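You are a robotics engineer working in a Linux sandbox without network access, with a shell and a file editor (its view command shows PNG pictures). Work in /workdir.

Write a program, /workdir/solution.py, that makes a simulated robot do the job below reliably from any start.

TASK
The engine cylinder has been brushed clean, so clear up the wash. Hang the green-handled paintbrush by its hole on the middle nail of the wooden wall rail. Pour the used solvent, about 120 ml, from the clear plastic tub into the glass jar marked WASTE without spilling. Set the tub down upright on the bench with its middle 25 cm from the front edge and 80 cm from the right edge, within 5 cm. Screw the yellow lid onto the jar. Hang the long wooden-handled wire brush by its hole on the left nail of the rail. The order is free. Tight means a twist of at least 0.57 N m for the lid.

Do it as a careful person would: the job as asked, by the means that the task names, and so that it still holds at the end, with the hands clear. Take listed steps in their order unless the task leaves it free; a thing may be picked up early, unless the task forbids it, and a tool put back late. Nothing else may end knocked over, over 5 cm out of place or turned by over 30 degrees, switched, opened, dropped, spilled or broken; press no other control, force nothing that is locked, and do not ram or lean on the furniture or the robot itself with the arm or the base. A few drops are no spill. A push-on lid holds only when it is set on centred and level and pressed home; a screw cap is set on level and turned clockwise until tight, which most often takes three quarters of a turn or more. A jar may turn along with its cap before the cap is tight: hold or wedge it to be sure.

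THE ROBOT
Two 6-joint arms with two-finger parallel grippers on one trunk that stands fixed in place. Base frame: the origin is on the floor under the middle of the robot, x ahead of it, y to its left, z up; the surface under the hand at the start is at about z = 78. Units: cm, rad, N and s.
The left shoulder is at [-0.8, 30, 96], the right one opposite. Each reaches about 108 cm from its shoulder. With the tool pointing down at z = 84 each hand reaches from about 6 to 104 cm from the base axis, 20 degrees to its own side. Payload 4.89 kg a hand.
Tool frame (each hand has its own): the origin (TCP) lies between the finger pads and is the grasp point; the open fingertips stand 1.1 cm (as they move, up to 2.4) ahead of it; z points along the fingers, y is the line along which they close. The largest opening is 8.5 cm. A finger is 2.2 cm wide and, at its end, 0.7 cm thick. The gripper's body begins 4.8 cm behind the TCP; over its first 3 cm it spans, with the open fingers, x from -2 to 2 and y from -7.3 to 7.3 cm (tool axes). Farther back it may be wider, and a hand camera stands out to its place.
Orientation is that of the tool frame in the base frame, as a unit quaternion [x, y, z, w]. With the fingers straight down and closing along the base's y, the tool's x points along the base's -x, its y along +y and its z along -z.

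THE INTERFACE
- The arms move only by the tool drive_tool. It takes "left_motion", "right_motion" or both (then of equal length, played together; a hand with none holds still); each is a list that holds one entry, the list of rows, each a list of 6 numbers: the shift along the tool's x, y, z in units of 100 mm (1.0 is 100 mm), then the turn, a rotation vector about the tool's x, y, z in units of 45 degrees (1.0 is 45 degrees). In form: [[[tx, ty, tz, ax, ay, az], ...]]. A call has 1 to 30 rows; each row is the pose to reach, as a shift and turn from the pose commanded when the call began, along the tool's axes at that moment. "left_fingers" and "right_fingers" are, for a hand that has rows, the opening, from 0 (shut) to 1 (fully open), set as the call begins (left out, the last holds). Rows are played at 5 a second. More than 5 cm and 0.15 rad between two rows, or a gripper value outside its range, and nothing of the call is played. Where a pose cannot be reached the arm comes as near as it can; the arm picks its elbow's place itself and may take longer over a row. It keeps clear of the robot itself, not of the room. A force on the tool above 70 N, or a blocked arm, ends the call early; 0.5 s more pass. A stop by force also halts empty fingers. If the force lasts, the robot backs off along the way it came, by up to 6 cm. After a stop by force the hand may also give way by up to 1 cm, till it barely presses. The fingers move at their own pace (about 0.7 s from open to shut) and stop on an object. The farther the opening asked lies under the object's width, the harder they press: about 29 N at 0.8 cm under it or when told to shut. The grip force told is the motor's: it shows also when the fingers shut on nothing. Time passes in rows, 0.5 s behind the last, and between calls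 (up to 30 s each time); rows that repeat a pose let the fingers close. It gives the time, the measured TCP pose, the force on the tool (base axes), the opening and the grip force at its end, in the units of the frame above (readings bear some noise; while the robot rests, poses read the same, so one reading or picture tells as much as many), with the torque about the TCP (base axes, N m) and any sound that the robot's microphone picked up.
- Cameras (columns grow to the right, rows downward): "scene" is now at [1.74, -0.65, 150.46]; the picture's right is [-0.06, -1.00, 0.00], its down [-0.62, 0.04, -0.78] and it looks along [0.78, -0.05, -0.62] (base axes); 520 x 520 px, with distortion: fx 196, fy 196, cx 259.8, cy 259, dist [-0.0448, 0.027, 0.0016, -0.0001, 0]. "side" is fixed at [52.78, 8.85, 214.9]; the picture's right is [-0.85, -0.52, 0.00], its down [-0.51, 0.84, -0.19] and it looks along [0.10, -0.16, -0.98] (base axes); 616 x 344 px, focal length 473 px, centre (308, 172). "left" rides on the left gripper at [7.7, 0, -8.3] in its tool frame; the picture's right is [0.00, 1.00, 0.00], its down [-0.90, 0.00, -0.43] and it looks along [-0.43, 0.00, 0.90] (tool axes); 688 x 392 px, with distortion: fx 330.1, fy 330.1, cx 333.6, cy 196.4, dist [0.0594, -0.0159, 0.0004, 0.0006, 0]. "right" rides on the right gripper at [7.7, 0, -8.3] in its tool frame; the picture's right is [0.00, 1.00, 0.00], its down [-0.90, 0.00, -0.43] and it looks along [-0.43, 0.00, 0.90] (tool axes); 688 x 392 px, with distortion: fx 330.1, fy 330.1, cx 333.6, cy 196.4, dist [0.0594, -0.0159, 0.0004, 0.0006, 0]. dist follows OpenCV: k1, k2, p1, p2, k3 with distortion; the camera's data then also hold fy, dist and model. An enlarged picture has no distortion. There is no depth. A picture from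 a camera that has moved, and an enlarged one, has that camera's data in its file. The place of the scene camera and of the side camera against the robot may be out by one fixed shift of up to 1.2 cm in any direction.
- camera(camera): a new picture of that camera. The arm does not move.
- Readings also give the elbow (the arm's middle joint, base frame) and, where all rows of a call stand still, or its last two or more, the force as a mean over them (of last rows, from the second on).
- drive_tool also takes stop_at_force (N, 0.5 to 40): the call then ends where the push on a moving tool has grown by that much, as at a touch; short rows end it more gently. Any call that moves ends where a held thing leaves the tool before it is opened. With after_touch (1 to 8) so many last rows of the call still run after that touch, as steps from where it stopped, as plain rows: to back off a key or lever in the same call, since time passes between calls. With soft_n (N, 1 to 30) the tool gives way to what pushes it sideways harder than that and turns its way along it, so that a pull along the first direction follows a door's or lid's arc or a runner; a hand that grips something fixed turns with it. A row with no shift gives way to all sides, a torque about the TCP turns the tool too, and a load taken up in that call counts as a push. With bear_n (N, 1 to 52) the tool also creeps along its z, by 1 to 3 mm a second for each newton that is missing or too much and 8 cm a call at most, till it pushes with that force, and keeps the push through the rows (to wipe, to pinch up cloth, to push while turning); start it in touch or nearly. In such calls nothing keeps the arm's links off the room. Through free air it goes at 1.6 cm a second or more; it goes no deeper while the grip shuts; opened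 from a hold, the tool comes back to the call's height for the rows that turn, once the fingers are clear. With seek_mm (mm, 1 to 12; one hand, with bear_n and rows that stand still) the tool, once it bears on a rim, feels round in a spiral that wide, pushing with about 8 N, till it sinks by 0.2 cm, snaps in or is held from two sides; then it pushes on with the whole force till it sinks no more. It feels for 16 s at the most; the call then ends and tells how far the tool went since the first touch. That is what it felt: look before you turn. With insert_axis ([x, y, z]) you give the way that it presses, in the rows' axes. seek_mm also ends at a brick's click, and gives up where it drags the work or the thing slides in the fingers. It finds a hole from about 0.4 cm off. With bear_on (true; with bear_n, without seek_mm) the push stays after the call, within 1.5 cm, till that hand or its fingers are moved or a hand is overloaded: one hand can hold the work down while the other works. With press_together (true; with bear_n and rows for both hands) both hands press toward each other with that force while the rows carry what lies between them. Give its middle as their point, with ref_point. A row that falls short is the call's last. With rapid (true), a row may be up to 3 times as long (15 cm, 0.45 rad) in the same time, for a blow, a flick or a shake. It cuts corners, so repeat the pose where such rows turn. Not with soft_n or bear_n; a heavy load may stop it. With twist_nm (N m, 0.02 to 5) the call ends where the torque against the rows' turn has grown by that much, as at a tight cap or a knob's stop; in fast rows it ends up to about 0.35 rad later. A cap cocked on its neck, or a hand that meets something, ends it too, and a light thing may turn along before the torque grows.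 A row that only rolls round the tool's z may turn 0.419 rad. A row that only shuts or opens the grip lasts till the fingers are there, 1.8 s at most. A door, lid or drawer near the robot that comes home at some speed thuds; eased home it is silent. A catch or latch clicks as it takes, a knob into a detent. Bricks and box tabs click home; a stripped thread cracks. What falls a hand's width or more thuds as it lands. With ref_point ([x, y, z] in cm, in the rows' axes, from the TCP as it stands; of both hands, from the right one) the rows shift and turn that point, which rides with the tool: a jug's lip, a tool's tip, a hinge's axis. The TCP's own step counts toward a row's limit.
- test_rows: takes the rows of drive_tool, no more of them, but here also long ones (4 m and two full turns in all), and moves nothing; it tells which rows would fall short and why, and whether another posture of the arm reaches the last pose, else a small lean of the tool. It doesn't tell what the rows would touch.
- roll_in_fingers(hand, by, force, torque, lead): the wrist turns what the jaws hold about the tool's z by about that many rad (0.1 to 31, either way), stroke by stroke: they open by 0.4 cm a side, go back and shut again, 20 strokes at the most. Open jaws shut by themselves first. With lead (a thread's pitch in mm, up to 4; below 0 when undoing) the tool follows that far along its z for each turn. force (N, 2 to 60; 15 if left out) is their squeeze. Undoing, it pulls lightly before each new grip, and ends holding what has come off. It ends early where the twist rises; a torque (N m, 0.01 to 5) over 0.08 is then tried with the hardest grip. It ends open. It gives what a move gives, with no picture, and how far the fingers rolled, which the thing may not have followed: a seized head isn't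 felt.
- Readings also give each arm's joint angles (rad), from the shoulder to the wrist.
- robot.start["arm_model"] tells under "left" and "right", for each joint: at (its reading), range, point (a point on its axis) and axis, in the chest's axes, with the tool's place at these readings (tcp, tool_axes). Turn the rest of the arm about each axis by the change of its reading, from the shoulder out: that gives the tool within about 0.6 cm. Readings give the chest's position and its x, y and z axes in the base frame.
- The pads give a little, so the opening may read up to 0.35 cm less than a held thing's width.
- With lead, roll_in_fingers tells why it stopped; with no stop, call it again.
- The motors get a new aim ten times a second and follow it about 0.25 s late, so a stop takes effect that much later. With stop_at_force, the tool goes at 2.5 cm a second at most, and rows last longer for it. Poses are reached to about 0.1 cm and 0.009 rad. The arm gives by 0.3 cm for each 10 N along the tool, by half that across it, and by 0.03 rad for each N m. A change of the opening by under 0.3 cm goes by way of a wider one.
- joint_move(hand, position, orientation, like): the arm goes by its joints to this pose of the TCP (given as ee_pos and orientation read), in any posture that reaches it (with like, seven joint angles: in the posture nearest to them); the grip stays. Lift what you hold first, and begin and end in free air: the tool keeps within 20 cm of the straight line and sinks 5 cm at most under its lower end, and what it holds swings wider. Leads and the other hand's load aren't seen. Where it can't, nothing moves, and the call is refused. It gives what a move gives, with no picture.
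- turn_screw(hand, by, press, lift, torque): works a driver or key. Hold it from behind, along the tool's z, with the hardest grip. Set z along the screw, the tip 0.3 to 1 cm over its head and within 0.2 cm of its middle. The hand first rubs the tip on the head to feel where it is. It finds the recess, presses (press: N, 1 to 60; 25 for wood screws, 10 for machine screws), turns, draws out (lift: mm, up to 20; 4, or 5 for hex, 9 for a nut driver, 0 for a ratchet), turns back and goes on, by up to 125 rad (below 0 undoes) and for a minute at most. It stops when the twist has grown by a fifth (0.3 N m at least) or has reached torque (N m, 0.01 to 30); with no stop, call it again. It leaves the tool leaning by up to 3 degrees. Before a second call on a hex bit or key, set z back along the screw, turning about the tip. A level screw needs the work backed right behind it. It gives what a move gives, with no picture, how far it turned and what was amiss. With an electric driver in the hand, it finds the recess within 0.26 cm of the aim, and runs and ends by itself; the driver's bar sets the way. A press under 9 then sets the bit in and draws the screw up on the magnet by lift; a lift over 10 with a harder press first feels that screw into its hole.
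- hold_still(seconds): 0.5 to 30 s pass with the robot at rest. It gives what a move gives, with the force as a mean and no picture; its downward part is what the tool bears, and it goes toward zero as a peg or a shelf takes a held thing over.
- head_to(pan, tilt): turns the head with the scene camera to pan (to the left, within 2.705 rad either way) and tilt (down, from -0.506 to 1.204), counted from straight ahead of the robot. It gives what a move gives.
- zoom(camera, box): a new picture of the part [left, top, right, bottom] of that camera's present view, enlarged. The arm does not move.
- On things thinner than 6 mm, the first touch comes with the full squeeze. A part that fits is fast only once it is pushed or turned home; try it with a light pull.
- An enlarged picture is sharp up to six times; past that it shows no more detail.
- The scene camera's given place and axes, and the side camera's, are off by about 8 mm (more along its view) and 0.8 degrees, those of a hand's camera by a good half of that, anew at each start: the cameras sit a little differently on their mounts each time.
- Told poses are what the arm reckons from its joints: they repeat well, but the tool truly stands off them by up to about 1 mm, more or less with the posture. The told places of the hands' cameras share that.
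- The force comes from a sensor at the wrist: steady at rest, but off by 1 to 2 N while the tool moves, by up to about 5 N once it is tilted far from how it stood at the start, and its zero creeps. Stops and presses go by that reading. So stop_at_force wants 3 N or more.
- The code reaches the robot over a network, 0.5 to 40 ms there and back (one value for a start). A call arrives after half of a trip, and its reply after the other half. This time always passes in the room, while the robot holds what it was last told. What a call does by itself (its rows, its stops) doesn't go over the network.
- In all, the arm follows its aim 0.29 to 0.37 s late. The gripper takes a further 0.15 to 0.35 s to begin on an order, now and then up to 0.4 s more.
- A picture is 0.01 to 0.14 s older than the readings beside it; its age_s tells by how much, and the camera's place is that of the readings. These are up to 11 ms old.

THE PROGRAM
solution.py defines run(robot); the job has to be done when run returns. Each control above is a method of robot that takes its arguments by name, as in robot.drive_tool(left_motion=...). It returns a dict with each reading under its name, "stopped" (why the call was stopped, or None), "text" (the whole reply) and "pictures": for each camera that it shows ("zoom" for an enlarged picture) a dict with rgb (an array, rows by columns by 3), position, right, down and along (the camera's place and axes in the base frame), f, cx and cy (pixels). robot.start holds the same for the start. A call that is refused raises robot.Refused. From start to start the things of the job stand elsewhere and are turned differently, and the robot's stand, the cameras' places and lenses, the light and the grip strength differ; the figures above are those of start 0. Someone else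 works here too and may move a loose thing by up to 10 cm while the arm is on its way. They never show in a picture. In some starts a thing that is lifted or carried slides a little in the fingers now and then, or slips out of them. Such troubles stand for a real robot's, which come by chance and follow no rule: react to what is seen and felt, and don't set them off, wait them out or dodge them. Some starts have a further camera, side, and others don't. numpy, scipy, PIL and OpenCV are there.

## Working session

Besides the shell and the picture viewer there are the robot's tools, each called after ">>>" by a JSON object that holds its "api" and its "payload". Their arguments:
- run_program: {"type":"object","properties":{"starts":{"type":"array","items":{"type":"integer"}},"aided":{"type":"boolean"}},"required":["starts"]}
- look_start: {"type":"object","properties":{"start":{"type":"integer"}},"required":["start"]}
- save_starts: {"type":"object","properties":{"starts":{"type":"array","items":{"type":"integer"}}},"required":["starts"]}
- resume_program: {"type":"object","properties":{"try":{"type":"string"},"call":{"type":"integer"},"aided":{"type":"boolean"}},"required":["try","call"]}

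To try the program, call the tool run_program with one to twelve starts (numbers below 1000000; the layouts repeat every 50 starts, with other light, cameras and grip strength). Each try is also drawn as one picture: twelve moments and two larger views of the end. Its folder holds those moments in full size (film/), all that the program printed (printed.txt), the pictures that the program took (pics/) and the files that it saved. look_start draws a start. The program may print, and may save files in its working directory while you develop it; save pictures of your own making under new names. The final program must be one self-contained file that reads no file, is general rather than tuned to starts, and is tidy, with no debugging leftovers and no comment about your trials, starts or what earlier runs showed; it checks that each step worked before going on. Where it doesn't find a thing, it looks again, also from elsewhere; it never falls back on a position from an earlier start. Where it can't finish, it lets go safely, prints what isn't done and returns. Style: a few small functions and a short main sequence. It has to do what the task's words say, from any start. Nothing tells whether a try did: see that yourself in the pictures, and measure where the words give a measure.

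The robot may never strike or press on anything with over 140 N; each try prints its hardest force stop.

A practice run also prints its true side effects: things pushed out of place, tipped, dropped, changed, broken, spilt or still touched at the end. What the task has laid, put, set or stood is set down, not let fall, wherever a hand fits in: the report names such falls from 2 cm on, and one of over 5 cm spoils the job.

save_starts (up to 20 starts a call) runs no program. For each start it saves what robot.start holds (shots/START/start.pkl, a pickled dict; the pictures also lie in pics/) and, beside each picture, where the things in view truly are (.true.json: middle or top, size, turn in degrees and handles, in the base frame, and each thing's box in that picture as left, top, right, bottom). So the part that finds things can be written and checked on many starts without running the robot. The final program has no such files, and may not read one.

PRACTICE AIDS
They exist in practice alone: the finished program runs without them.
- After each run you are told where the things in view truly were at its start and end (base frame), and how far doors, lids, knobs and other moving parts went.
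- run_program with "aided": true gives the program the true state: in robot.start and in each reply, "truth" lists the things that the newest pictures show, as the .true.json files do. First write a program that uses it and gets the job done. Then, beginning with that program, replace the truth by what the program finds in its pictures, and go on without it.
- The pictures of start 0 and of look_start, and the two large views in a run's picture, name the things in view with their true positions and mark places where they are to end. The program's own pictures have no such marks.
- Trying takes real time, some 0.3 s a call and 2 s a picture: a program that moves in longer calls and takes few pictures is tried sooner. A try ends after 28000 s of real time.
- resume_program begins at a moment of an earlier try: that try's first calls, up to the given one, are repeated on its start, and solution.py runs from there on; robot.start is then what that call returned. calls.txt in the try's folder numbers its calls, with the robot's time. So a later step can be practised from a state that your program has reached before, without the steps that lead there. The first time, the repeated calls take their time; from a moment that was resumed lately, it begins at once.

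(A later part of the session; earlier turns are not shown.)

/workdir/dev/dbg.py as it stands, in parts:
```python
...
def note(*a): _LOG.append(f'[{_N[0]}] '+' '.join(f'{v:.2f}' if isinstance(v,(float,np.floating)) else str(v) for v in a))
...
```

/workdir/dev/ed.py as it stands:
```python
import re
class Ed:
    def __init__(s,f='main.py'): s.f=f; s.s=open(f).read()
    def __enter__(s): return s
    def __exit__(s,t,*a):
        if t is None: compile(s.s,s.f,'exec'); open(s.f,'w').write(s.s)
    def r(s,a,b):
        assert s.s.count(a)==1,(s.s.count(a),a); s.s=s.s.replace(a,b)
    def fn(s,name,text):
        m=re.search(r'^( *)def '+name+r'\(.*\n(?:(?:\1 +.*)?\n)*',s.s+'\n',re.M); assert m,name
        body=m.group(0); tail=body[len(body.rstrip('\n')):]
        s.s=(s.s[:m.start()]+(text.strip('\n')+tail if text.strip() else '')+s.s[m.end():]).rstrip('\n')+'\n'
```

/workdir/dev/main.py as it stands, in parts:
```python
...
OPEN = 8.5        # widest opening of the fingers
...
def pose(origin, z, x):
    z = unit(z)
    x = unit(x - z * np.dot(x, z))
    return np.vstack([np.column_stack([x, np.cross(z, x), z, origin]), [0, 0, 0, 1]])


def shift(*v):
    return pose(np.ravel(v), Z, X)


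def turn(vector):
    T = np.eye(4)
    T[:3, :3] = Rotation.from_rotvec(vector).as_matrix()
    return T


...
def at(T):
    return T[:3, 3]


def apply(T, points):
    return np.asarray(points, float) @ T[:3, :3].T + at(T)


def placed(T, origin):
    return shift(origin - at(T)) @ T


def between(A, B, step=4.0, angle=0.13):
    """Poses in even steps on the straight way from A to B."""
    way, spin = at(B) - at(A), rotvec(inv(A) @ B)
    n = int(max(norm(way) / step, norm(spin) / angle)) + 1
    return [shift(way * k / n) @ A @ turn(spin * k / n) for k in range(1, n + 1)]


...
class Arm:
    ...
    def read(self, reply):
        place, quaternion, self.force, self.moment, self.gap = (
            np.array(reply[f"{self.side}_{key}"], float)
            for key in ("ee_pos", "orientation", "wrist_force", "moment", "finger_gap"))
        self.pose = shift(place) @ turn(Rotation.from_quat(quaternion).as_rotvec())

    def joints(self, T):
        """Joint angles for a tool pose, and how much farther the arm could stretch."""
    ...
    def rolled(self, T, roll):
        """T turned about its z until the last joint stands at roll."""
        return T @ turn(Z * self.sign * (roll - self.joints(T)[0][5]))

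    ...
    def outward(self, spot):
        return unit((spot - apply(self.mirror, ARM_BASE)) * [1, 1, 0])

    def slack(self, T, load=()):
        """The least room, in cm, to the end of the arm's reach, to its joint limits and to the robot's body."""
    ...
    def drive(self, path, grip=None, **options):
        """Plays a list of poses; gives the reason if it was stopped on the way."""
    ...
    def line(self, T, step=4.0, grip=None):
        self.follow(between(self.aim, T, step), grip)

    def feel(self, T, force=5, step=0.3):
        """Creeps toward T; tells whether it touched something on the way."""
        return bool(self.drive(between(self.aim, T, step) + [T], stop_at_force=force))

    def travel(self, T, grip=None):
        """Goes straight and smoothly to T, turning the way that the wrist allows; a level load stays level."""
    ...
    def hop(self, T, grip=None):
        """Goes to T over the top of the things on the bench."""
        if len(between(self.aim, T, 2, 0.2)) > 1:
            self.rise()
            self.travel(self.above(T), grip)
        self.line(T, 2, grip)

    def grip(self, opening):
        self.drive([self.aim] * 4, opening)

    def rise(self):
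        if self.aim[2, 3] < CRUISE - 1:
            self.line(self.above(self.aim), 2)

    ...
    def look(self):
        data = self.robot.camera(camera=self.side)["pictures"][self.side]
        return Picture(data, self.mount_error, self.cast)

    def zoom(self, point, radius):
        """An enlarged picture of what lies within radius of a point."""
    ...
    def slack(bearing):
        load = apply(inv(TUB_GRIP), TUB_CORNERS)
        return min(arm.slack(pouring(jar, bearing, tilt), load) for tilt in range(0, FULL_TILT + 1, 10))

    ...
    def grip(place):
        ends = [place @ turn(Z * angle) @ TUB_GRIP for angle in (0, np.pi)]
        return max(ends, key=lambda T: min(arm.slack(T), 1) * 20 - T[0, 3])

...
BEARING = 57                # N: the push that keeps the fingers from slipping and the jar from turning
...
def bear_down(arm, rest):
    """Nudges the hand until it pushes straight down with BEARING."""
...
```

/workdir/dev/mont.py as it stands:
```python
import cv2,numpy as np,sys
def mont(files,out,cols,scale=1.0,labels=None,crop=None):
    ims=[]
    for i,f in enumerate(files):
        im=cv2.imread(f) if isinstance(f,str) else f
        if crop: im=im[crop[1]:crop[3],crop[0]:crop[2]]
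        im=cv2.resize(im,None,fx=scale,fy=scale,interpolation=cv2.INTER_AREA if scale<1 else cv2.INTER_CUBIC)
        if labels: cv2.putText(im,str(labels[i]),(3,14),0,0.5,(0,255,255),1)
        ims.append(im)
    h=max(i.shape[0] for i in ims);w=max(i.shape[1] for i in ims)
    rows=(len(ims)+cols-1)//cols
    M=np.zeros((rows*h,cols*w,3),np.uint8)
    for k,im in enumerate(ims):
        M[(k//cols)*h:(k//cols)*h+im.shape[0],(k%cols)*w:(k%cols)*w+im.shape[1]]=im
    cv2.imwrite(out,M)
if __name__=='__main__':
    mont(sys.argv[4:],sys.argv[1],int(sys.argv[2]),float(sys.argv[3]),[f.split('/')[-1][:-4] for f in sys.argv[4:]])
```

>>> {"api": "resume_program", "payload": {"try": "024_start12", "call": 241, "aided": true}}

```text
start 12: the program ran to its end; ended at 732 s after 113 calls; force stops 0; side effects: none; picture: runs/025_start12/film.png
truly, at the start (base frame, cm): pale bristled brush middle [84.3, -27.4, 84.1], turned 54.0 degrees; middle nail top [104.5, -7.0, 130.4], turned -90.0 degrees; wash tub middle [89.7, -27.8, 80.7], turned -144.0 degrees; waste jar middle [55.9, -47.4, 84.9], turned -81.0 degrees; wash bench top [67.3, -5.0, 78.0], turned -90.0 degrees; wire brush middle [68.8, 27.3, 80.0], turned -7.0 degrees; left nail top [104.5, 4.0, 130.4], turned -90.0 degrees
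truly, at the end (base frame, cm): pale bristled brush middle [104.5, -7.1, 122.8], turned -167.0 degrees; middle nail top [104.5, -7.0, 130.4], turned -90.0 degrees; wash tub middle [52.2, -5.4, 80.7], turned 180.0 degrees; waste jar middle [56.0, -48.4, 84.9], turned -100.0 degrees; wash bench top [67.3, -5.0, 78.0], turned -90.0 degrees; wire brush middle [62.9, 34.6, 79.8], turned -1.0 degrees; left nail top [104.5, 4.0, 130.4], turned -90.0 degrees; lid middle [56.0, -48.4, 91.4], turned -26.0 degrees; rag middle [65.8, -65.2, 78.3], its own corners [[54.7, -55.2, 78.3], [55.6, -75.6, 78.3], [76.1, -74.8, 78.3], [75.3, -54.4, 78.4]], 100% lying open; sponge middle [85.0, -55.0, 79.6]; rusty flat bar middle [81.8, -24.0, 78.5], turned -152.0 degrees; empty oil can middle [87.0, -65.0, 87.3], turned 10.0 degrees; parts scale tare button middle [54.9, 59.5, 79.9], slid to -0.0 (shut 0.0, open 0.2)
truly, parts that move: parts scale tare button slides from 0 (shut) to 2 (open) mm: -0 at the start, -0 to -0 on the way, -0 at the end; vice jaw slides from 0 (shut) to 80 (open) mm: 0 at the start, 0 to 0 on the way, 0 at the end; vice screw bar turns from 0 (shut) to 200 (open) degrees: 0 at the start, 0 to 0 on the way, 0 at the end
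```

```bash
cd /workdir/dev; cat > tw.sh <<'E'
#!/bin/bash
awk '{gsub(/[\[\],]/,""); if ($2==".") {l=sprintf("%s z%s F%d,%d,%d g%s/%d", $3,$9,$11,$12,$13,$17,$18); if ($19=="!!") print "\n" substr($0,1,170)} else if ($2=="M" || $4=="M") printf "%s M%s | ", l, $NF; else print "\n" substr($0,1,170)}' /workdir/runs/${1/s/_start}/log.txt | grep -v '^$'
E
chmod +x tw.sh; ./tw.sh 025s12
```

```text
3 start lid 55.9 -47.4 91.7 -110.00 jar 55.9 -47.4 84.9 -81.00 0
3 slack np.float64(14.2) np.float64(13.3) np.float64(8.0)
6   . r 18 t 601.40 56.53 -47.84 94.49 F 0.3 2.2 -0.1 Mz 0.21 gap 6.24 0.00 !! stopped in row 11 (right hand): the force on the tool changed by as much as was asked; the 
r z94.28 F-3,5,54 g6.52/13 M0.04 | r z94.25 F-2,4,52 g6.56/14 M0.02 | r z94.27 F-3,6,53 g6.56/14 M-0.09 | r z94.25 F-3,4,55 g6.52/13 M-0.00 | r z94.24 F-1,5,53 g6.52/13 M-0.07 | r z94.23 F-4,5,51 g6.52/14 M-0.21 | r z94.2 F0,5,51 g6.52/13 M-0.09 | r z94.17 F0,3,52 g6.52/13 M-0.08 | r z94.2 F-3,1,50 g6.52/14 M-0.05 | 
21 stroke lid 55.9 -47.5 91.6 148.00 jar 55.9 -47.5 84.9 -81.00 0
22   . r 11 t 621.30 55.28 -47.79 94.49 F -0.4 -0.6 0.7 Mz 0.01 gap 6.77 0.00 !! stopped in row 9 (right hand): the held thing left the tool; the commanded pose is now th
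24   . r 18 t 629.80 56.48 -47.82 94.38 F 0.2 2.3 -0.2 Mz 0.22 gap 6.24 0.60 !! stopped in row 12 (right hand): the force on the tool changed by as much as was asked; the
r z94.2 F-2,5,53 g6.56/13 M0.14 | r z94.16 F-2,5,52 g6.56/14 M0.12 | r z94.17 F0,6,53 g6.52/12 M0.04 | r z94.17 F0,5,52 g6.52/13 M0.00 | r z94.13 F-2,5,52 g6.52/13 M0.04 | r z94.14 F-1,7,53 g6.52/13 M-0.11 | r z94.15 F-1,5,50 g6.48/11 M-0.12 | r z94.12 F0,1,51 g6.52/12 M-0.03 | r z94.11 F-1,2,49 g6.48/11 M0.01 | 
39 stroke lid 55.9 -47.5 91.5 45.00 jar 55.9 -47.5 84.9 -81.00 0
40   . r 11 t 648.70 55.41 -47.83 94.34 F -0.5 -0.3 0.1 Mz -0.01 gap 6.24 0.10 !! stopped in row 9 (right hand): the held thing left the tool; the commanded pose is now t
42   . r 18 t 657.60 56.39 -47.83 94.26 F 0.3 2.4 0.1 Mz 0.23 gap 6.24 0.50 !! stopped in row 14 (right hand): the force on the tool changed by as much as was asked; the 
r z94.06 F-2,6,51 g6.56/14 M0.10 | r z94.02 F0,6,51 g6.60/14 M0.05 | r z93.99 F0,5,57 g6.64/15 M-0.10 | r z93.98 F-2,6,57 g6.60/15 M0.12 | r z93.96 F-5,7,55 g6.64/16 M0.37 | r z93.98 F-3,8,53 g6.56/13 M0.26 | r z93.95 F-1,9,53 g6.60/14 M0.32 | r z93.92 F0,9,51 g6.60/13 M0.21 | r z93.89 F1,9,54 g6.60/13 M0.27 | r z93.85 F4,10,53 g6.60/11 M0.23 | r z93.8 F7,7,52 g6.68/12 M0.10 | r z93.76 F8,7,52 g6.77/13 M-0.09 | r z93.68 F11,5,52 g6.72/15 M0.04 | r z93.6 F12,5,52 g6.80/15 M-0.00 | r z93.09 F16,10,49 g7.72/14 M0.09 | 
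95 ~ lid 55.4 -48.4 91.6 -17.00 4 ('inhand' array(-2.76 -1.32 -1.3 ))
r z91.69 F11,12,50 g8.80/1 M-0.11 | r z91.29 F5,9,50 g8.80/0 M0.17 | 
110 stroke lid 55.9 -48.1 91.4 -21.00 jar 56.0 -48.1 84.9 -94.00 0
111   . r 23 t 729.50 56.11 -47.35 94.2 F -0.1 1.0 1.2 Mz -0.08 gap 6.48 0.50 !! stopped in row 19 (right hand): the held thing left the tool; the commanded pose is now t
113 end lid 56.0 -48.4 91.4 -26.00 jar 56.0 -48.4 84.9 -100.00 0
113 cpu 0.60
```

```bash
cd /workdir/dev; cat > t4.py <<'E'
OFF=1.4; BEARING=25; BRAKE=False
def run(robot):
    robot.start['pictures']={s:robot.camera(camera=s)['pictures'][s] for s in ('left','right')}
    R=Arm(robot,'right'); L=Arm(robot,'left')
    def st(tag):
        R.look(); l,j=TRUTH['lid'],TRUTH['waste jar']
        note(tag,'lid',l['centre'],l['yaw'],'jar',j['centre'],j['yaw'],j['tilt'],'hand',np.degrees(np.arctan2(R.pose[1,0],R.pose[0,0])),apply(inv(R.pose),l['centre']))
    st('start'); lid=np.r_[TRUTH['lid']['centre'][:2],92.4]
    def about(a,T): return shift(lid)@turn(-Z*a)@shift(-lid)@T
    C=R.rolled(pose(lid,-Z,X),-2.9)
    R.hop(C@shift(2.8,0,-4),OPEN); R.feel(C@shift(2.8,0,0),5,0.4); R.line(C@shift(OFF,0,0),0.2)
    rest,m0,turned=R.force,R.moment[2],0
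    R.grip(0); st('gripped'); twist=0; stiff=0
    while turned<5.7 and twist<1.0 and stiff<0.6:
        bear_down(R,rest)
        step=0.05 if twist>0.2 else 0.2
        R.drive([about(step*p,R.aim) for p in (0.5,1)])
        turned+=step; stiff+=step*(twist>0.25)
        m=R.moment[2]-m0+np.cross(at(R.pose)-lid,R.force-rest)[2]/100
        twist=max(twist,m); note('M',m)
        if twist>0.25 and globals()['BEARING']<50: st('tight'); globals()['BEARING']+=6
    st('stroke')
    R.grip(OPEN); R.drive(between(R.aim,R.aim@shift(1.5,0,0),0.2)); st('open')
    R.rise(); st('end')
E
cat main.py t4.py dbg.py > ../solution.py
```

```text
(no output)
```

>>> {"api": "resume_program", "payload": {"try": "024_start12", "call": 241, "aided": true}}

```text
start 12: the program ran to its end; ended at 682 s after 84 calls; force stops 0; side effects: none; picture: runs/026_start12/film.png
truly, at the start (base frame, cm): pale bristled brush middle [84.3, -27.4, 84.1], turned 54.0 degrees; middle nail top [104.5, -7.0, 130.4], turned -90.0 degrees; wash tub middle [89.7, -27.8, 80.7], turned -144.0 degrees; waste jar middle [55.9, -47.4, 84.9], turned -81.0 degrees; wash bench top [67.3, -5.0, 78.0], turned -90.0 degrees; wire brush middle [68.8, 27.3, 80.0], turned -7.0 degrees; left nail top [104.5, 4.0, 130.4], turned -90.0 degrees
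truly, at the end (base frame, cm): pale bristled brush middle [104.5, -7.1, 122.8], turned -167.0 degrees; middle nail top [104.5, -7.0, 130.4], turned -90.0 degrees; wash tub middle [52.2, -5.4, 80.7], turned 180.0 degrees; waste jar middle [56.1, -47.1, 84.9], turned -105.0 degrees; wash bench top [67.3, -5.0, 78.0], turned -90.0 degrees; wire brush middle [62.9, 34.6, 79.8], turned -1.0 degrees; left nail top [104.5, 4.0, 130.4], turned -90.0 degrees; lid middle [56.1, -47.1, 91.4], turned -24.0 degrees; rag middle [65.8, -65.2, 78.3], its own corners [[54.7, -55.2, 78.3], [55.6, -75.6, 78.3], [76.1, -74.8, 78.3], [75.3, -54.4, 78.4]], 100% lying open; sponge middle [85.0, -55.0, 79.6]; rusty flat bar middle [81.8, -24.0, 78.5], turned -152.0 degrees; empty oil can middle [87.0, -65.0, 87.3], turned 10.0 degrees; lid middle [100.0, -58.0, 99.3], turned -105.0 degrees; parts scale tare button middle [54.9, 59.5, 79.9], slid to -0.0 (shut 0.0, open 0.2)
truly, parts that move: parts scale tare button slides from 0 (shut) to 2 (open) mm: -0 at the start, -0 to -0 on the way, -0 at the end; vice jaw slides from 0 (shut) to 80 (open) mm: 0 at the start, 0 to 0 on the way, 0 at the end; vice screw bar turns from 0 (shut) to 200 (open) degrees: 0 at the start, 0 to 0 on the way, 0 at the end
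```

```bash
cd /workdir/dev; ./tw.sh 026s12
```

```text
3 start lid 55.9 -47.4 91.7 -110.00 jar 55.9 -47.4 84.9 -81.00 0 hand 158.44 -0.01  0.04 20.71
10 gripped lid 55.9 -47.4 91.7 -110.00 jar 55.9 -47.4 84.9 -81.00 0 hand -35.53 -1.44  0.01  0.77
r z92.44 F-1,0,23 g8.36/32 M0.09 | r z92.42 F0,-2,23 g8.36/31 M0.09 | r z92.43 F-1,-2,23 g8.36/33 M0.10 | r z92.4 F-1,-4,19 g8.36/32 M0.08 | r z92.39 F-3,-2,23 g8.36/32 M0.09 | r z92.37 F-4,-3,24 g8.36/32 M0.09 | r z92.37 F-3,-4,23 g8.36/33 M0.11 | r z92.31 F-5,-2,24 g8.36/32 M0.10 | r z92.3 F-5,-3,22 g8.36/32 M0.10 | r z92.27 F-4,-3,21 g8.36/33 M0.08 | r z92.26 F-4,-2,21 g8.36/33 M0.08 | r z92.23 F-5,-1,24 g8.36/32 M0.09 | r z92.25 F-5,0,23 g8.36/33 M0.07 | r z92.19 F-4,1,23 g8.36/32 M0.10 | r z92.2 F-5,0,22 g8.36/32 M0.05 | r z92.19 F-5,1,22 g8.36/33 M0.12 | r z92.17 F-3,2,21 g8.36/32 M0.10 | r z92.16 F-4,3,22 g8.36/32 M0.11 | r z92.13 F-3,2,22 g8.36/32 M0.11 | r z92.11 F-1,1,21 g8.36/32 M0.10 | r z92.05 F-1,0,22 g8.36/32 M0.12 | r z92.04 F-2,2,23 g8.36/32 M0.36 | 
40 tight lid 56.0 -47.4 91.4 -1.00 jar 56.0 -47.4 84.9 -83.00 0 hand 73.16 -1.45  0.04  0.66
r z91.84 F-2,0,27 g8.40/32 M0.46 | 
44 tight lid 56.0 -47.4 91.4 -3.00 jar 56.0 -47.4 84.9 -84.00 0 hand 70.46 -1.45  0.04  0.46
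r z90.53 F-1,-1,30 g8.36/33 M0.54 | 
53 tight lid 56.0 -47.5 91.4 -5.00 jar 56.0 -47.5 84.9 -86.00 0 hand 67.57 -1.62  0.09 -0.84
r z90.31 F-1,4,38 g8.44/33 M0.43 | 
58 tight lid 56.0 -47.5 91.4 -6.00 jar 56.0 -47.5 84.9 -86.00 0 hand 64.51 -1.79  0.13 -1.06
r z90.06 F0,5,45 g8.60/32 M0.52 | 
64 tight lid 56.0 -47.5 91.4 -6.00 jar 56.0 -47.5 84.9 -87.00 0 hand 62.09 -1.97  0.17 -1.31
r z89.99 F2,7,50 g8.63/32 M0.60 | r z89.96 F2,5,51 g8.63/32 M0.72 | r z89.95 F3,6,53 g8.63/32 M0.82 | r z89.92 F2,5,54 g8.63/33 M0.92 | r z89.91 F4,3,53 g8.63/32 M0.89 | r z89.93 F3,3,52 g8.63/32 M0.91 | r z89.9 F4,3,52 g8.63/32 M0.92 | r z89.91 F5,3,52 g8.63/33 M0.89 | 
79 stroke lid 56.0 -47.6 91.4 -22.00 jar 56.0 -47.6 84.9 -102.00 0 hand 39.66 -2.45  0.23 -1.47
81 ~ lid 56.8 -46.9 91.6 -24.00 4 ('inhand' array(-1.38  0.2  -1.69))
82 open lid 56.8 -46.9 91.6 -24.00 jar 56.5 -47.2 85.1 -104.00 4 hand 38.31 -2.34  0.21 -1.59
84 end lid 56.1 -47.1 91.4 -24.00 jar 56.1 -47.1 84.9 -105.00 0 hand 38.17 -3.07  0.21 12.56
84 cpu 0.60
```

```bash
cd /workdir/dev; for s in 3 4 12 22 31 15 35 7; do echo -n "$s: "; grep -A3 '# set_lid' ../runs/024_start$s/log.txt | grep -o 'gap [0-9. ]*' | head -1; done; grep 'lid on the jar' ../runs/024_start{22,4}/log.txt | cut -c1-60
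cat > t5.py <<'E'
OFF=2.1; TH=40; PUSH=10; SQ=8.0
def run(robot):
    robot.start['pictures']={s:robot.camera(camera=s)['pictures'][s] for s in ('left','right')}
    R=Arm(robot,'right'); L=Arm(robot,'left')
    def st(tag):
        R.look(); l,j=TRUTH['lid'],TRUTH['waste jar']
        note(tag,'lid',l['centre'],l['yaw'],'jar',j['centre'],j['yaw'],j['tilt'],'hand',np.degrees(np.arctan2(R.pose[1,0],R.pose[0,0])),apply(inv(R.pose),l['centre']))
    st('start'); lid=np.r_[TRUTH['lid']['centre'][:2],92.4]
    def about(a,T): return shift(lid)@turn(-Z*a)@shift(-lid)@T
    def down(rest,push):
        for _ in range(4):
            e=R.force[2]-rest[2]-push
            if abs(e)<3: return
            R.drive(between(R.aim,shift(Z*np.clip(e*0.025,-.5,.5))@R.aim,0.2))
    def stroke(rest,m0,push,limit,span,fine):
        twist=turned=0
        while turned<span and twist<limit:
            down(rest,push); step=fine
            R.drive([about(step*p,R.aim) for p in (0.5,1)]); turned+=step
            m=R.moment[2]-m0+np.cross(at(R.pose)-lid,R.force-rest)[2]/100
            twist=max(twist,m); note('M',m)
    C=R.rolled(pose(lid,-Z,X),-2.9)
    R.hop(C@shift(OFF,0,-4),OPEN); R.feel(C@shift(OFF,0,0),5,0.4); rest,m0=R.force,R.moment[2]
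    R.grip(0); st('gripped'); stroke(rest,m0,18,0.2,5.7,0.2); st('down')
    R.drive([placed(R.aim,at(R.pose))]*2); R.grip(OPEN); R.line(shift(4*Z)@R.aim,0.5); st('free')
    lid=np.r_[TRUTH['lid']['centre'][:2],92.1]; out=L.outward(lid)
    C=about(-0.25,pose(lid,-Z,out))
    R.travel(C@shift(OFF,0,-4)); R.feel(C@shift(OFF,0,0),5,0.4); rest,m0=R.force,R.moment[2]; R.grip(0); down(rest,10); st('regripped')
    W=pose(np.r_[lid[:2],86.5]-4.2*out,np.tan(rad(TH))*out-Z,-Z); note('slack',L.slack(W),L.joints(W))
    L.hop(shift(-10*out)@W,OPEN); L.line(shift(-2*out)@W,1); L.feel(shift(2*out)@W,PUSH,0.1); note('wedge',(at(L.pose)-at(W))@out); st('wedged')
    L.grip(SQ); note('L',L.force,L.gap); st('squeezed'); L.look(); robot.zoom(camera='scene',box=[290,270,410,390])
    stroke(rest,m0,10,0.9,0.7,0.04); st('tight'); L.drive([L.aim]); note('L',L.force,L.gap)
    L.grip(OPEN); L.drive(between(L.aim,shift(-5*out)@L.aim,0.3))
    R.drive([placed(R.aim,at(R.pose))]*2); R.grip(OPEN); R.line(shift(4*Z)@R.aim,0.5); st('end')
E
cat main.py t5.py dbg.py > ../solution.py
```

```text
3: gap 8.06 37.60
4: gap 8.08 32.70
12: gap 8.08 32.20
22: gap 7.97 23.60
31: gap 8.00 39.40
15: gap 8.12 32.40
35: gap 8.03 26.80
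7: gap 8.06 26.80
../runs/024_start22/log.txt:[194] locate lid on the jar 13 c
../runs/024_start22/log.txt:[263] locate lid on the jar 13 c
../runs/024_start22/log.txt:[265] locate lid on the jar 13 c
../runs/024_start22/log.txt:[295] locate lid on the jar 13 c
../runs/024_start22/log.txt:[297] locate lid on the jar 13 c
../runs/024_start4/log.txt:[212] locate lid on the jar 13 c 
```

>>> {"api": "resume_program", "payload": {"try": "024_start12", "call": 241, "aided": true}}

```text
start 12: the program ran to its end; ended at 727 s after 90 calls; force stops 0; side effects: none; picture: runs/027_start12/film.png
truly, at the start (base frame, cm): pale bristled brush middle [84.3, -27.4, 84.1], turned 54.0 degrees; middle nail top [104.5, -7.0, 130.4], turned -90.0 degrees; wash tub middle [89.7, -27.8, 80.7], turned -144.0 degrees; waste jar middle [55.9, -47.4, 84.9], turned -81.0 degrees; wash bench top [67.3, -5.0, 78.0], turned -90.0 degrees; wire brush middle [68.8, 27.3, 80.0], turned -7.0 degrees; left nail top [104.5, 4.0, 130.4], turned -90.0 degrees
truly, at the end (base frame, cm): pale bristled brush middle [104.5, -7.1, 122.8], turned -167.0 degrees; middle nail top [104.5, -7.0, 130.4], turned -90.0 degrees; wash tub middle [52.2, -5.4, 80.7], turned 180.0 degrees; waste jar middle [55.9, -48.1, 84.9], turned -130.0 degrees; wash bench top [67.3, -5.0, 78.0], turned -90.0 degrees; wire brush middle [62.9, 34.6, 79.8], turned -1.0 degrees; left nail top [104.5, 4.0, 130.4], turned -90.0 degrees; lid middle [55.9, -48.1, 91.4], turned -51.0 degrees; rag middle [65.8, -65.2, 78.3], its own corners [[54.7, -55.2, 78.3], [55.6, -75.6, 78.3], [76.1, -74.8, 78.3], [75.3, -54.4, 78.4]], 100% lying open; sponge middle [85.0, -55.0, 79.6]; rusty flat bar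 middle [81.8, -24.0, 78.5], turned -152.0 degrees; empty oil can middle [87.0, -65.0, 87.3], turned 10.0 degrees; vice jaw middle [27.0, -74.0, 85.0], slid to 0.0 (shut 0.0, open 8.0); funnel middle [84.0, -78.0, 84.2], turned -90.0 degrees; lid middle [100.0, -58.0, 99.3], turned -105.0 degrees
truly, parts that move: parts scale tare button slides from 0 (shut) to 2 (open) mm: -0 at the start, -0 to -0 on the way, -0 at the end; vice jaw slides from 0 (shut) to 80 (open) mm: 0 at the start, 0 to 0 on the way, 0 at the end; vice screw bar turns from 0 (shut) to 200 (open) degrees: 0 at the start, 0 to 0 on the way, 0 at the end
```

```bash
cd /workdir/dev; ./tw.sh 027s12
```

```text
3 start lid 55.9 -47.4 91.7 -110.00 jar 55.9 -47.4 84.9 -81.00 0 hand 158.44 -0.01  0.04 20.71
9 gripped lid 55.9 -47.4 91.7 -110.00 jar 55.9 -47.4 84.9 -81.00 0 hand -35.38 -2.12 -0.05  0.74
r z92.46 F-4,-1,16 g8.20/32 M0.06 | r z92.43 F-1,0,16 g8.20/32 M0.07 | r z92.41 F-3,0,17 g8.20/31 M0.06 | r z92.42 F-2,0,17 g8.20/32 M0.05 | r z92.4 F-4,0,15 g8.20/31 M0.08 | r z92.36 F-4,0,16 g8.16/32 M0.08 | r z92.35 F-1,1,16 g8.16/31 M0.10 | r z92.34 F-5,0,18 g8.16/32 M0.01 | r z92.34 F-2,1,16 g8.16/31 M0.07 | r z92.32 F-4,2,18 g8.16/31 M-0.01 | r z92.3 F-3,3,17 g8.16/32 M0.10 | r z92.3 F-3,0,16 g8.16/31 M0.09 | r z92.28 F-1,3,16 g8.16/31 M0.06 | r z92.27 F0,2,14 g8.16/31 M0.06 | r z92.25 F-2,2,16 g8.16/31 M0.11 | r z92.26 F1,1,16 g8.16/30 M0.11 | r z92.25 F2,1,16 g8.16/31 M0.11 | r z92.24 F2,0,15 g8.16/30 M0.10 | r z92.23 F2,-1,16 g8.16/30 M0.09 | r z92.19 F1,-2,17 g8.16/30 M0.10 | r z92.18 F0,-2,15 g8.12/30 M0.11 | r z92.19 F1,-2,15 g8.12/30 M0.09 | r z92.14 F-2,0,16 g8.12/29 M0.29 | 
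39 down lid 55.9 -47.6 91.4 -11.00 jar 55.9 -47.6 84.9 -95.00 0 hand 61.59 -2.27  0.01  0.75
43 free lid 55.8 -47.6 91.4 -11.00 jar 55.8 -47.6 84.9 -96.00 0 hand 61.08 -2.29 -0.03  4.71
49 regripped lid 55.8 -47.6 91.4 -11.00 jar 55.8 -47.6 84.9 -96.00 0 hand -46.77 -2.09  0.02  0.73
49 slack 1.66 (array( 0.9   1.12  0.88  2.68  1.47 -0.13) np.float64(7.692495493544783))
54   . l 30 t 686.50 54.1 -44.49 86.54 F -0.6 0.7 0.6 Mz 0.11 gap 8.53 1.50 !! stopped in row 30 (left hand): the force on the tool changed by as much as was asked; the c
54 wedge 0.66
55 wedged lid 55.9 -47.8 91.4 -11.00 jar 55.9 -47.8 84.9 -96.00 0 hand -46.77 -1.88  0.09  0.73
56 L -1.2  4.1  0.4 8.44
57 squeezed lid 55.9 -47.8 91.4 -12.00 jar 55.9 -47.8 84.9 -96.00 0 hand -46.77 -1.88  0.09  0.73
r z92.13 F0,-3,0 g8.12/32 M0.08 | r z92.12 F1,-4,8 g8.12/32 M0.31 | r z92.12 F0,-5,8 g8.12/32 M0.39 | r z92.13 F0,-4,8 g8.12/33 M0.46 | r z92.14 F0,-5,8 g8.12/32 M0.44 | r z92.13 F0,-4,8 g8.12/32 M0.43 | r z92.14 F0,-4,8 g8.12/32 M0.43 | 
69   . r 2 t 699.50 56.88 -49.8 92.13 F 0.4 -0.6 0.8 Mz 0.01 gap 8.12 32.90 !! stopped in row 2 (left hand): the held thing left the tool; the commanded pose is now the m
r z92.13 F0,0,0 g8.12/32 M-0.01 | r z92.12 F0,0,9 g8.12/32 M0.09 | r z92.15 F0,-1,9 g8.12/32 M0.23 | r z92.15 F0,0,9 g8.12/32 M0.12 | r z92.14 F0,-2,9 g8.12/32 M0.32 | r z92.14 F0,-3,9 g8.12/32 M0.44 | r z92.14 F1,-3,9 g8.12/32 M0.34 | r z92.17 F1,-3,9 g8.12/32 M0.33 | r z92.14 F2,-4,8 g8.12/32 M0.34 | r z92.13 F3,-4,8 g8.12/32 M0.20 | r z92.16 F3,-2,8 g8.12/32 M0.23 | 
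83 tight lid 55.9 -48.1 91.4 -51.00 jar 55.9 -48.1 84.9 -129.00 0 hand -86.60 -2.09  0.01  0.74
84 L -4.4  2.  -0.3 8.04
90 end lid 55.9 -48.1 91.4 -51.00 jar 55.9 -48.1 84.9 -130.00 0 hand -87.00 -2.16  0.05  4.73
90 cpu 0.77
```

```bash
cd /workdir/dev; python - <<'E'
from ed import Ed
with Ed('t5.py') as e:
    e.r("L.feel(shift(2*out)@W,PUSH,0.1)","note('Lrest',L.force); L.feel(shift(2*out)@W,4,0.15)")
    e.r("L.grip(SQ); note","L.drive([L.aim]*10,bear_n=PUSH,bear_on=True,insert_axis=list(out@L.aim[:3,:3])); note('wedge',at(L.pose)-at(W)); note")
    e.r("PUSH=10","PUSH=14")
    e.r("stroke(rest,m0,10,0.9,0.7,0.04)","stroke(rest,m0,6,1.0,0.6,0.04)")
    e.r("down(rest,10)","down(rest,6)")
    e.r("L.drive([L.aim]); note","L.read(robot.hold_still(seconds=0.5)); L.aim=L.pose; note")
    e.r("    L.grip(OPEN); L.drive","    L.drive")
E
cat main.py t5.py dbg.py > ../solution.py
```

```text
(no output)
```

>>> {"api": "resume_program", "payload": {"try": "024_start22", "call": 194, "aided": true}}

```text
start 22: the program ran to its end; ended at 609 s after 93 calls; force stops 0; side effects: none; picture: runs/028_start22/film.png
truly, at the start (base frame, cm): pale bristled brush middle [79.3, -22.4, 84.1], turned 54.0 degrees; middle nail top [99.5, -2.0, 130.4], turned -90.0 degrees; wash tub middle [84.7, -22.8, 80.7], turned -144.0 degrees; waste jar middle [67.5, -4.2, 84.9], turned 47.0 degrees; wash bench top [62.2, 0.0, 78.0], turned -90.0 degrees; wire brush middle [57.0, 34.3, 80.0], turned -28.0 degrees; left nail top [99.5, 9.0, 130.4], turned -90.0 degrees
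truly, at the end (base frame, cm): pale bristled brush middle [99.8, -2.1, 122.7], turned -165.0 degrees; middle nail top [99.5, -2.0, 130.4], turned -90.0 degrees; wash tub middle [47.1, 0.2, 80.7], turned 180.0 degrees; waste jar middle [69.3, -6.5, 84.9], turned -60.0 degrees; wash bench top [62.2, 0.0, 78.0], turned -90.0 degrees; wire brush middle [100.2, 8.8, 117.7], turned -174.0 degrees; left nail top [99.5, 9.0, 130.4], turned -90.0 degrees; lid middle [69.3, -6.5, 91.4], turned -75.0 degrees; cylinder barrel middle [82.1, -6.4, 84.3], turned -90.0 degrees; rusty flat bar middle [76.8, -19.0, 78.5], turned -152.0 degrees; smallest gear middle [78.0, 20.6, 82.5], turned -62.0 degrees; small gear middle [78.0, 20.6, 81.2], turned -85.0 degrees; large gear middle [78.1, 20.9, 79.9], turned -40.0 degrees; largest gear middle [77.5, 21.0, 78.6], turned -80.0 degrees; piston middle [91.1, 22.0, 81.9], turned -82.0 degrees; gear axle middle [93.3, -31.8, 84.8], turned -90.0 degrees
truly, parts that move: parts scale tare button slides from 0 (shut) to 2 (open) mm: -0 at the start, -0 to -0 on the way, -0 at the end; vice jaw slides from 0 (shut) to 80 (open) mm: 0 at the start, 0 to 0 on the way, 0 at the end
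```

```bash
cd /workdir/dev; ./tw.sh 028s22
```

```text
3 start lid 67.5 -4.3 91.7 -72.00 jar 67.5 -4.3 84.9 47.00 0 hand -159.27  0.05 -0.08 20.73
9 gripped lid 67.5 -4.3 91.7 -72.00 jar 67.5 -4.3 84.9 47.00 0 hand 7.22 -2.02  0.03  0.74
r z92.43 F0,1,15 g8.29/25 M0.08 | r z92.4 F0,2,17 g8.29/25 M0.09 | r z92.4 F0,3,17 g8.29/26 M0.09 | r z92.39 F0,1,17 g8.29/26 M0.10 | r z92.36 F0,3,16 g8.29/25 M0.10 | r z92.34 F0,2,17 g8.29/25 M0.08 | r z92.35 F1,1,15 g8.29/25 M0.11 | r z92.32 F3,1,14 g8.29/25 M0.05 | r z92.33 F1,0,16 g8.29/25 M0.11 | r z92.3 F2,0,17 g8.29/25 M0.09 | r z92.29 F1,0,17 g8.29/24 M0.07 | r z92.27 F1,-2,17 g8.29/25 M0.07 | r z92.26 F3,-1,14 g8.24/24 M0.09 | r z92.23 F1,-2,18 g8.24/25 M0.08 | r z92.21 F2,-1,17 g8.24/24 M0.07 | r z92.23 F1,-1,17 g8.24/24 M0.05 | r z92.2 F2,-2,17 g8.24/24 M0.07 | r z92.18 F2,-1,16 g8.24/24 M0.08 | r z92.16 F3,-1,17 g8.24/24 M0.05 | r z92.14 F0,0,16 g8.24/24 M0.07 | r z92.11 F1,0,15 g8.24/24 M0.08 | r z92.11 F0,-1,17 g8.24/24 M0.17 | r z92.1 F0,0,18 g8.24/25 M0.16 | r z92.11 F0,0,16 g8.24/24 M0.15 | r z92.09 F0,0,17 g8.24/24 M0.17 | r z92.1 F0,0,17 g8.24/23 M0.15 | r z92.1 F0,1,17 g8.24/24 M0.13 | r z92.08 F0,1,17 g8.24/24 M0.15 | r z92.08 F0,0,17 g8.24/24 M0.12 | 
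47 down lid 67.6 -4.4 91.4 -45.00 jar 67.6 -4.4 84.9 -41.00 0 hand 34.91 -2.07  0.09  0.69
51 free lid 67.5 -4.4 91.4 -45.00 jar 67.5 -4.4 84.9 -42.00 0 hand 34.55 -2.06  0.08  4.68
58 regripped lid 67.5 -4.4 91.4 -46.00 jar 67.5 -4.4 84.9 -42.00 0 hand -22.60 -1.99 -0.01  0.77
58 slack 1.72 (array( 0.41  0.63  1.89  3.2   1.42 -0.18) np.float64(33.676070823496495))
61 Lrest -0.4 -3.9  4.5
62   . l 28 t 575.30 64.55 -2.12 86.49 F 0.3 -3.1 4.3 Mz 0.22 gap 8.53 0.10 !! stopped in row 19 (left hand): the force on the tool changed by as much as was asked; the c
62 wedge 0.47
63 wedged lid 67.6 -4.4 91.4 -46.00 jar 67.6 -4.4 84.9 -42.00 0 hand -22.60 -1.89 -0.05  0.77
64 ~ waste jar 68.2 -4.9 85.1 -42.00 3 ('inhand' array(-2.62 -0.02  4.02)) ('inhand' array(-1.24  0.18  7.07))
64 wedge  0.97 -0.72  0.05
64 L -11.3   3.2   6.5 8.56
65 squeezed lid 67.9 -4.7 91.6 -46.00 jar 68.2 -4.9 85.1 -42.00 3 hand -22.60 -1.5   0.12  0.57
r z92.44 F10,-7,5 g8.24/26 M0.21 | r z92.44 F10,-7,5 g8.24/25 M0.34 | r z92.46 F10,-7,5 g8.24/25 M0.41 | r z92.53 F10,-7,6 g8.24/25 M0.48 | r z92.51 F8,-8,5 g8.24/25 M0.47 | r z92.52 F9,-8,7 g8.24/25 M0.55 | r z92.6 F9,-7,9 g8.24/25 M0.46 | r z92.71 F9,-7,10 g8.24/25 M0.52 | r z92.93 F8,-7,7 g8.24/25 M0.54 | r z92.95 F8,-7,7 g8.24/24 M0.55 | r z92.98 F7,-5,9 g8.24/24 M0.37 | r z92.97 F7,-5,9 g8.24/24 M0.50 | r z92.98 F8,-5,8 g8.24/25 M0.52 | r z92.99 F8,-3,8 g8.24/24 M0.47 | r z92.99 F9,-2,8 g8.24/24 M0.36 | 
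87 tight lid 67.9 -4.6 91.8 -79.00 jar 69.7 -6.9 86.0 -63.00 26 hand -56.47 -1.98  0.04  1.18
88 L -8.9  0.   1.2 8.53
91 ~ waste jar 69.3 -6.5 84.9 -60.00 0 ('inhand' array(-5.73 -0.57  6.87)) ('inhand' array( 0.41 -0.11  8.11))
91 ~ lid 69.3 -6.5 91.4 -75.00 0 ('inhand' array(-9.92 -0.57  1.9 )) ('inhand' array( 0.41 -0.09  1.61))
93 end lid 69.3 -6.5 91.4 -75.00 jar 69.3 -6.5 84.9 -60.00 0 hand -56.82  0.41 -0.06  5.8 
93 cpu 0.78
```

```bash
cd /workdir/dev; cat > t6.py <<'E'
GAP=6.0; TH=50; PUSH=7
def run(robot):
    robot.start['pictures']={s:robot.camera(camera=s)['pictures'][s] for s in ('left','right')}
    R=Arm(robot,'right'); L=Arm(robot,'left')
    def st(tag):
        R.look(); l,j=TRUTH['lid'],TRUTH['waste jar']
        note(tag,'lid',l['centre'],l['yaw'],'jar',j['centre'],j['yaw'],j['tilt'],'hand',np.degrees(np.arctan2(R.pose[1,0],R.pose[0,0])),apply(inv(R.pose),l['centre']))
    st('start'); lid=np.r_[TRUTH['lid']['centre'][:2],92.4]
    def down(rest,push):
        for _ in range(14):
            excess = R.force - rest - push * Z
            if abs(excess[2]) < 3.5: return
            R.drive(between(R.aim, shift(np.clip(excess * [0, 0, 0.025], -0.7, 0.7)) @ R.aim, 0.2))
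    def stroke(rest,m0,push,limit,span,step):
        twist=turned=0
        while turned<span and twist<limit:
            down(rest,push)
            R.drive([R.aim@turn(Z*step*p) for p in (0.5,1)]); turned+=step
            m=R.moment[2]-m0
            twist=max(twist,m)
            if twist>0.15: note('M',m)
    def lift(T):
        for _ in range(5):
            if not R.drive(between(R.aim,placed(R.aim,at(T)),0.3)): break
    C=R.rolled(pose(lid+3.5*Z,-Z,X),-2.9)
    R.hop(C,3.5); rest,m0=R.force,R.moment[2]; R.feel(shift(-2.5*Z)@C,5,0.15)
    stroke(rest,m0,35,0.18,5.7,0.2); st('down'); lift(C)
    lid=np.r_[TRUTH['lid']['centre'][:2],92.1]; out=L.outward(lid)
    C=pose(lid+3.5*Z,-Z,out)@turn(-Z*0.25)
    W=pose(np.r_[lid[:2],86.5]-4.2*out,np.tan(rad(TH))*out-Z,-Z); note('slack',L.slack(W))
    L.hop(shift(-10*out)@W,OPEN)
    R.travel(C,GAP); rest,m0=R.force,R.moment[2]; R.feel(shift(-2.5*Z)@C,5,0.15); down(rest,57); st('pressed'); L.look()
    L.line(shift(-2*out)@W,1); note('Lrest',L.force); L.feel(shift(2*out)@W,4,0.15); st('wedged')
    L.drive([L.aim]*10,bear_n=PUSH,bear_on=True,insert_axis=list(out@L.aim[:3,:3])); note('L',L.force,L.gap); st('squeezed'); robot.zoom(camera='scene',box=[235,220,305,290])
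    stroke(rest,m0,57,1.0,0.7,0.04); st('tight'); L.read(robot.hold_still(seconds=0.5)); L.aim=L.pose; note('L',L.force,L.gap)
    L.drive(between(L.aim,shift(-5*out)@L.aim,0.3))
    lift(C); st('end')
E
cat main.py t6.py dbg.py > ../solution.py
```

```text
(no output)
```

>>> {"api": "resume_program", "payload": {"try": "024_start22", "call": 194, "aided": true}}

```text
start 22: the program ran to its end; ended at 634 s after 104 calls; force stops 0; side effects: none; picture: runs/029_start22/film.png
truly, at the start (base frame, cm): pale bristled brush middle [79.3, -22.4, 84.1], turned 54.0 degrees; middle nail top [99.5, -2.0, 130.4], turned -90.0 degrees; wash tub middle [84.7, -22.8, 80.7], turned -144.0 degrees; waste jar middle [67.5, -4.2, 84.9], turned 47.0 degrees; wash bench top [62.2, 0.0, 78.0], turned -90.0 degrees; wire brush middle [57.0, 34.3, 80.0], turned -28.0 degrees; left nail top [99.5, 9.0, 130.4], turned -90.0 degrees
truly, at the end (base frame, cm): pale bristled brush middle [99.8, -2.1, 122.7], turned -165.0 degrees; middle nail top [99.5, -2.0, 130.4], turned -90.0 degrees; wash tub middle [47.1, 0.2, 80.7], turned 180.0 degrees; waste jar middle [67.9, -4.1, 84.9], turned 41.0 degrees; wash bench top [62.2, 0.0, 78.0], turned -90.0 degrees; wire brush middle [100.2, 8.8, 117.7], turned -174.0 degrees; left nail top [99.5, 9.0, 130.4], turned -90.0 degrees; lid middle [67.9, -4.1, 91.4], turned 22.0 degrees; cylinder barrel middle [82.1, -6.4, 84.3], turned -90.0 degrees; rusty flat bar middle [76.8, -19.0, 78.5], turned -152.0 degrees; smallest gear middle [78.0, 20.6, 82.5], turned -62.0 degrees; small gear middle [78.0, 20.6, 81.2], turned -85.0 degrees; large gear middle [78.1, 20.9, 79.9], turned -40.0 degrees; largest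 gear middle [77.5, 21.0, 78.6], turned -80.0 degrees; piston middle [91.1, 22.0, 81.9], turned -82.0 degrees; gear axle middle [93.3, -31.8, 84.8], turned -90.0 degrees
truly, parts that move: parts scale tare button slides from 0 (shut) to 2 (open) mm: -0 at the start, -0 to -0 on the way, -0 at the end
```

```bash
cd /workdir/dev; ./tw.sh 029s22; ls ../runs/029_start22/pics/*.png | tail -12
```

```text
3 start lid 67.5 -4.3 91.7 -72.00 jar 67.5 -4.3 84.9 47.00 0 hand -159.15  0.05 -0.09 20.73
7   . r 18 t 493.00 67.46 -4.3 94.78 F 0.2 0.2 1.5 Mz 0.03 gap 3.51 0.10 !! stopped in row 11 (right hand): the force on the tool changed by as much as was asked; the com
r z94.31 F0,-1,33 g3.89/9 M0.29 | 
38 down lid 67.6 -4.2 91.4 39.00 jar 67.6 -4.2 84.9 45.00 0 hand 115.73  0.02 -0.    2.91
39   . r 11 t 530.00 67.43 -4.33 94.53 F 0.3 0.5 0.5 Mz 0.02 gap 3.51 0.10 !! stopped in row 9 (right hand): the held thing left the tool; the commanded pose is now the m
40 slack -2.50
45   . r 18 t 554.90 67.65 -4.22 94.11 F 0.2 0.5 1.3 Mz 0.03 gap 6.05 0.80 !! stopped in row 14 (right hand): the force on the tool changed by as much as was asked; the c
57 pressed lid 67.7 -4.2 91.4 38.00 jar 67.7 -4.2 84.9 44.00 0 hand -22.49 -0.03  0.04  1.3 
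59 Lrest  0.1 -4.5  5.1
60   . l 28 t 578.80 64.71 -1.95 86.46 F 1.0 -3.0 5.4 Mz 0.42 gap 8.53 0.10 !! stopped in row 20 (left hand): the force on the tool changed by as much as was asked; the c
61 wedged lid 67.8 -4.2 91.4 38.00 jar 67.8 -4.2 84.9 44.00 0 hand -22.49 0.06 0.   1.3 
62 L -5.4  2.7  4.3 8.56
63 squeezed lid 68.0 -4.3 91.4 38.00 jar 68.0 -4.3 84.9 44.00 0 hand -22.49 0.29 0.02 1.3 
r z93.87 F3,-4,24 g6.40/9 M0.24 | r z92.52 F0,-9,54 g8.80/16 M0.43 | r z92.49 F-1,-9,55 g8.80/15 M0.51 | r z92.49 F0,-9,54 g8.80/15 M0.57 | r z92.48 F0,-10,55 g8.80/15 M0.65 | r z92.47 F0,-10,54 g8.80/15 M0.71 | r z92.46 F0,-12,54 g8.80/15 M0.80 | r z92.44 F-1,-13,54 g8.80/14 M0.80 | r z92.33 F-1,-13,52 g8.80/13 M0.60 | r z91.87 F-2,-12,45 g8.80/7 M0.11 | r z89.53 F-1,-12,55 g8.80/0 M0.66 | r z89.53 F0,-12,55 g8.80/0 M0.64 | r z89.52 F0,-14,54 g8.80/0 M0.71 | r z89.55 F1,-14,55 g8.80/0 M0.74 | r z89.54 F1,-15,54 g8.80/0 M0.71 | r z89.54 F1,-14,55 g8.80/0 M0.74 | r z89.53 F0,-14,54 g8.80/0 M0.72 | r z89.54 F1,-17,54 g8.80/0 M0.75 | 
99 tight lid 68.4 -4.5 91.4 23.00 jar 68.4 -4.5 84.9 42.00 0 hand -62.26  0.08 -0.1  -1.86
100 L -1.6  9.4  2.6 8.61
102   . r 26 t 631.90 67.4 -4.1 94.06 F 0.0 0.3 0.2 Mz -0.01 gap 7.48 0.10 !! stopped in row 26 (right hand): the held thing left the tool; the commanded pose is now the 
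104 end lid 67.9 -4.1 91.4 22.00 jar 67.9 -4.1 84.9 41.00 0 hand -63.76  0.03 -0.3   4.19
104 cpu 0.65
../runs/029_start22/pics/236_right.png
../runs/029_start22/pics/237_left.png
../runs/029_start22/pics/238_right.png
../runs/029_start22/pics/239_right.png
../runs/029_start22/pics/275_right.png
../runs/029_start22/pics/296_right.png
../runs/029_start22/pics/297_left.png
../runs/029_start22/pics/300_right.png
../runs/029_start22/pics/302_right.png
../runs/029_start22/pics/303_zoom.png
../runs/029_start22/pics/339_right.png
../runs/029_start22/pics/345_right.png
```

```bash
cd /workdir/dev; python -c "
from mont import mont
d='../runs/029_start22/pics/'
f=['297_left.png','303_zoom.png','339_right.png','296_right.png']
mont([d+x for x in f],'/tmp/a.png',2,0.85,f)"
```

```text
(no output)
```

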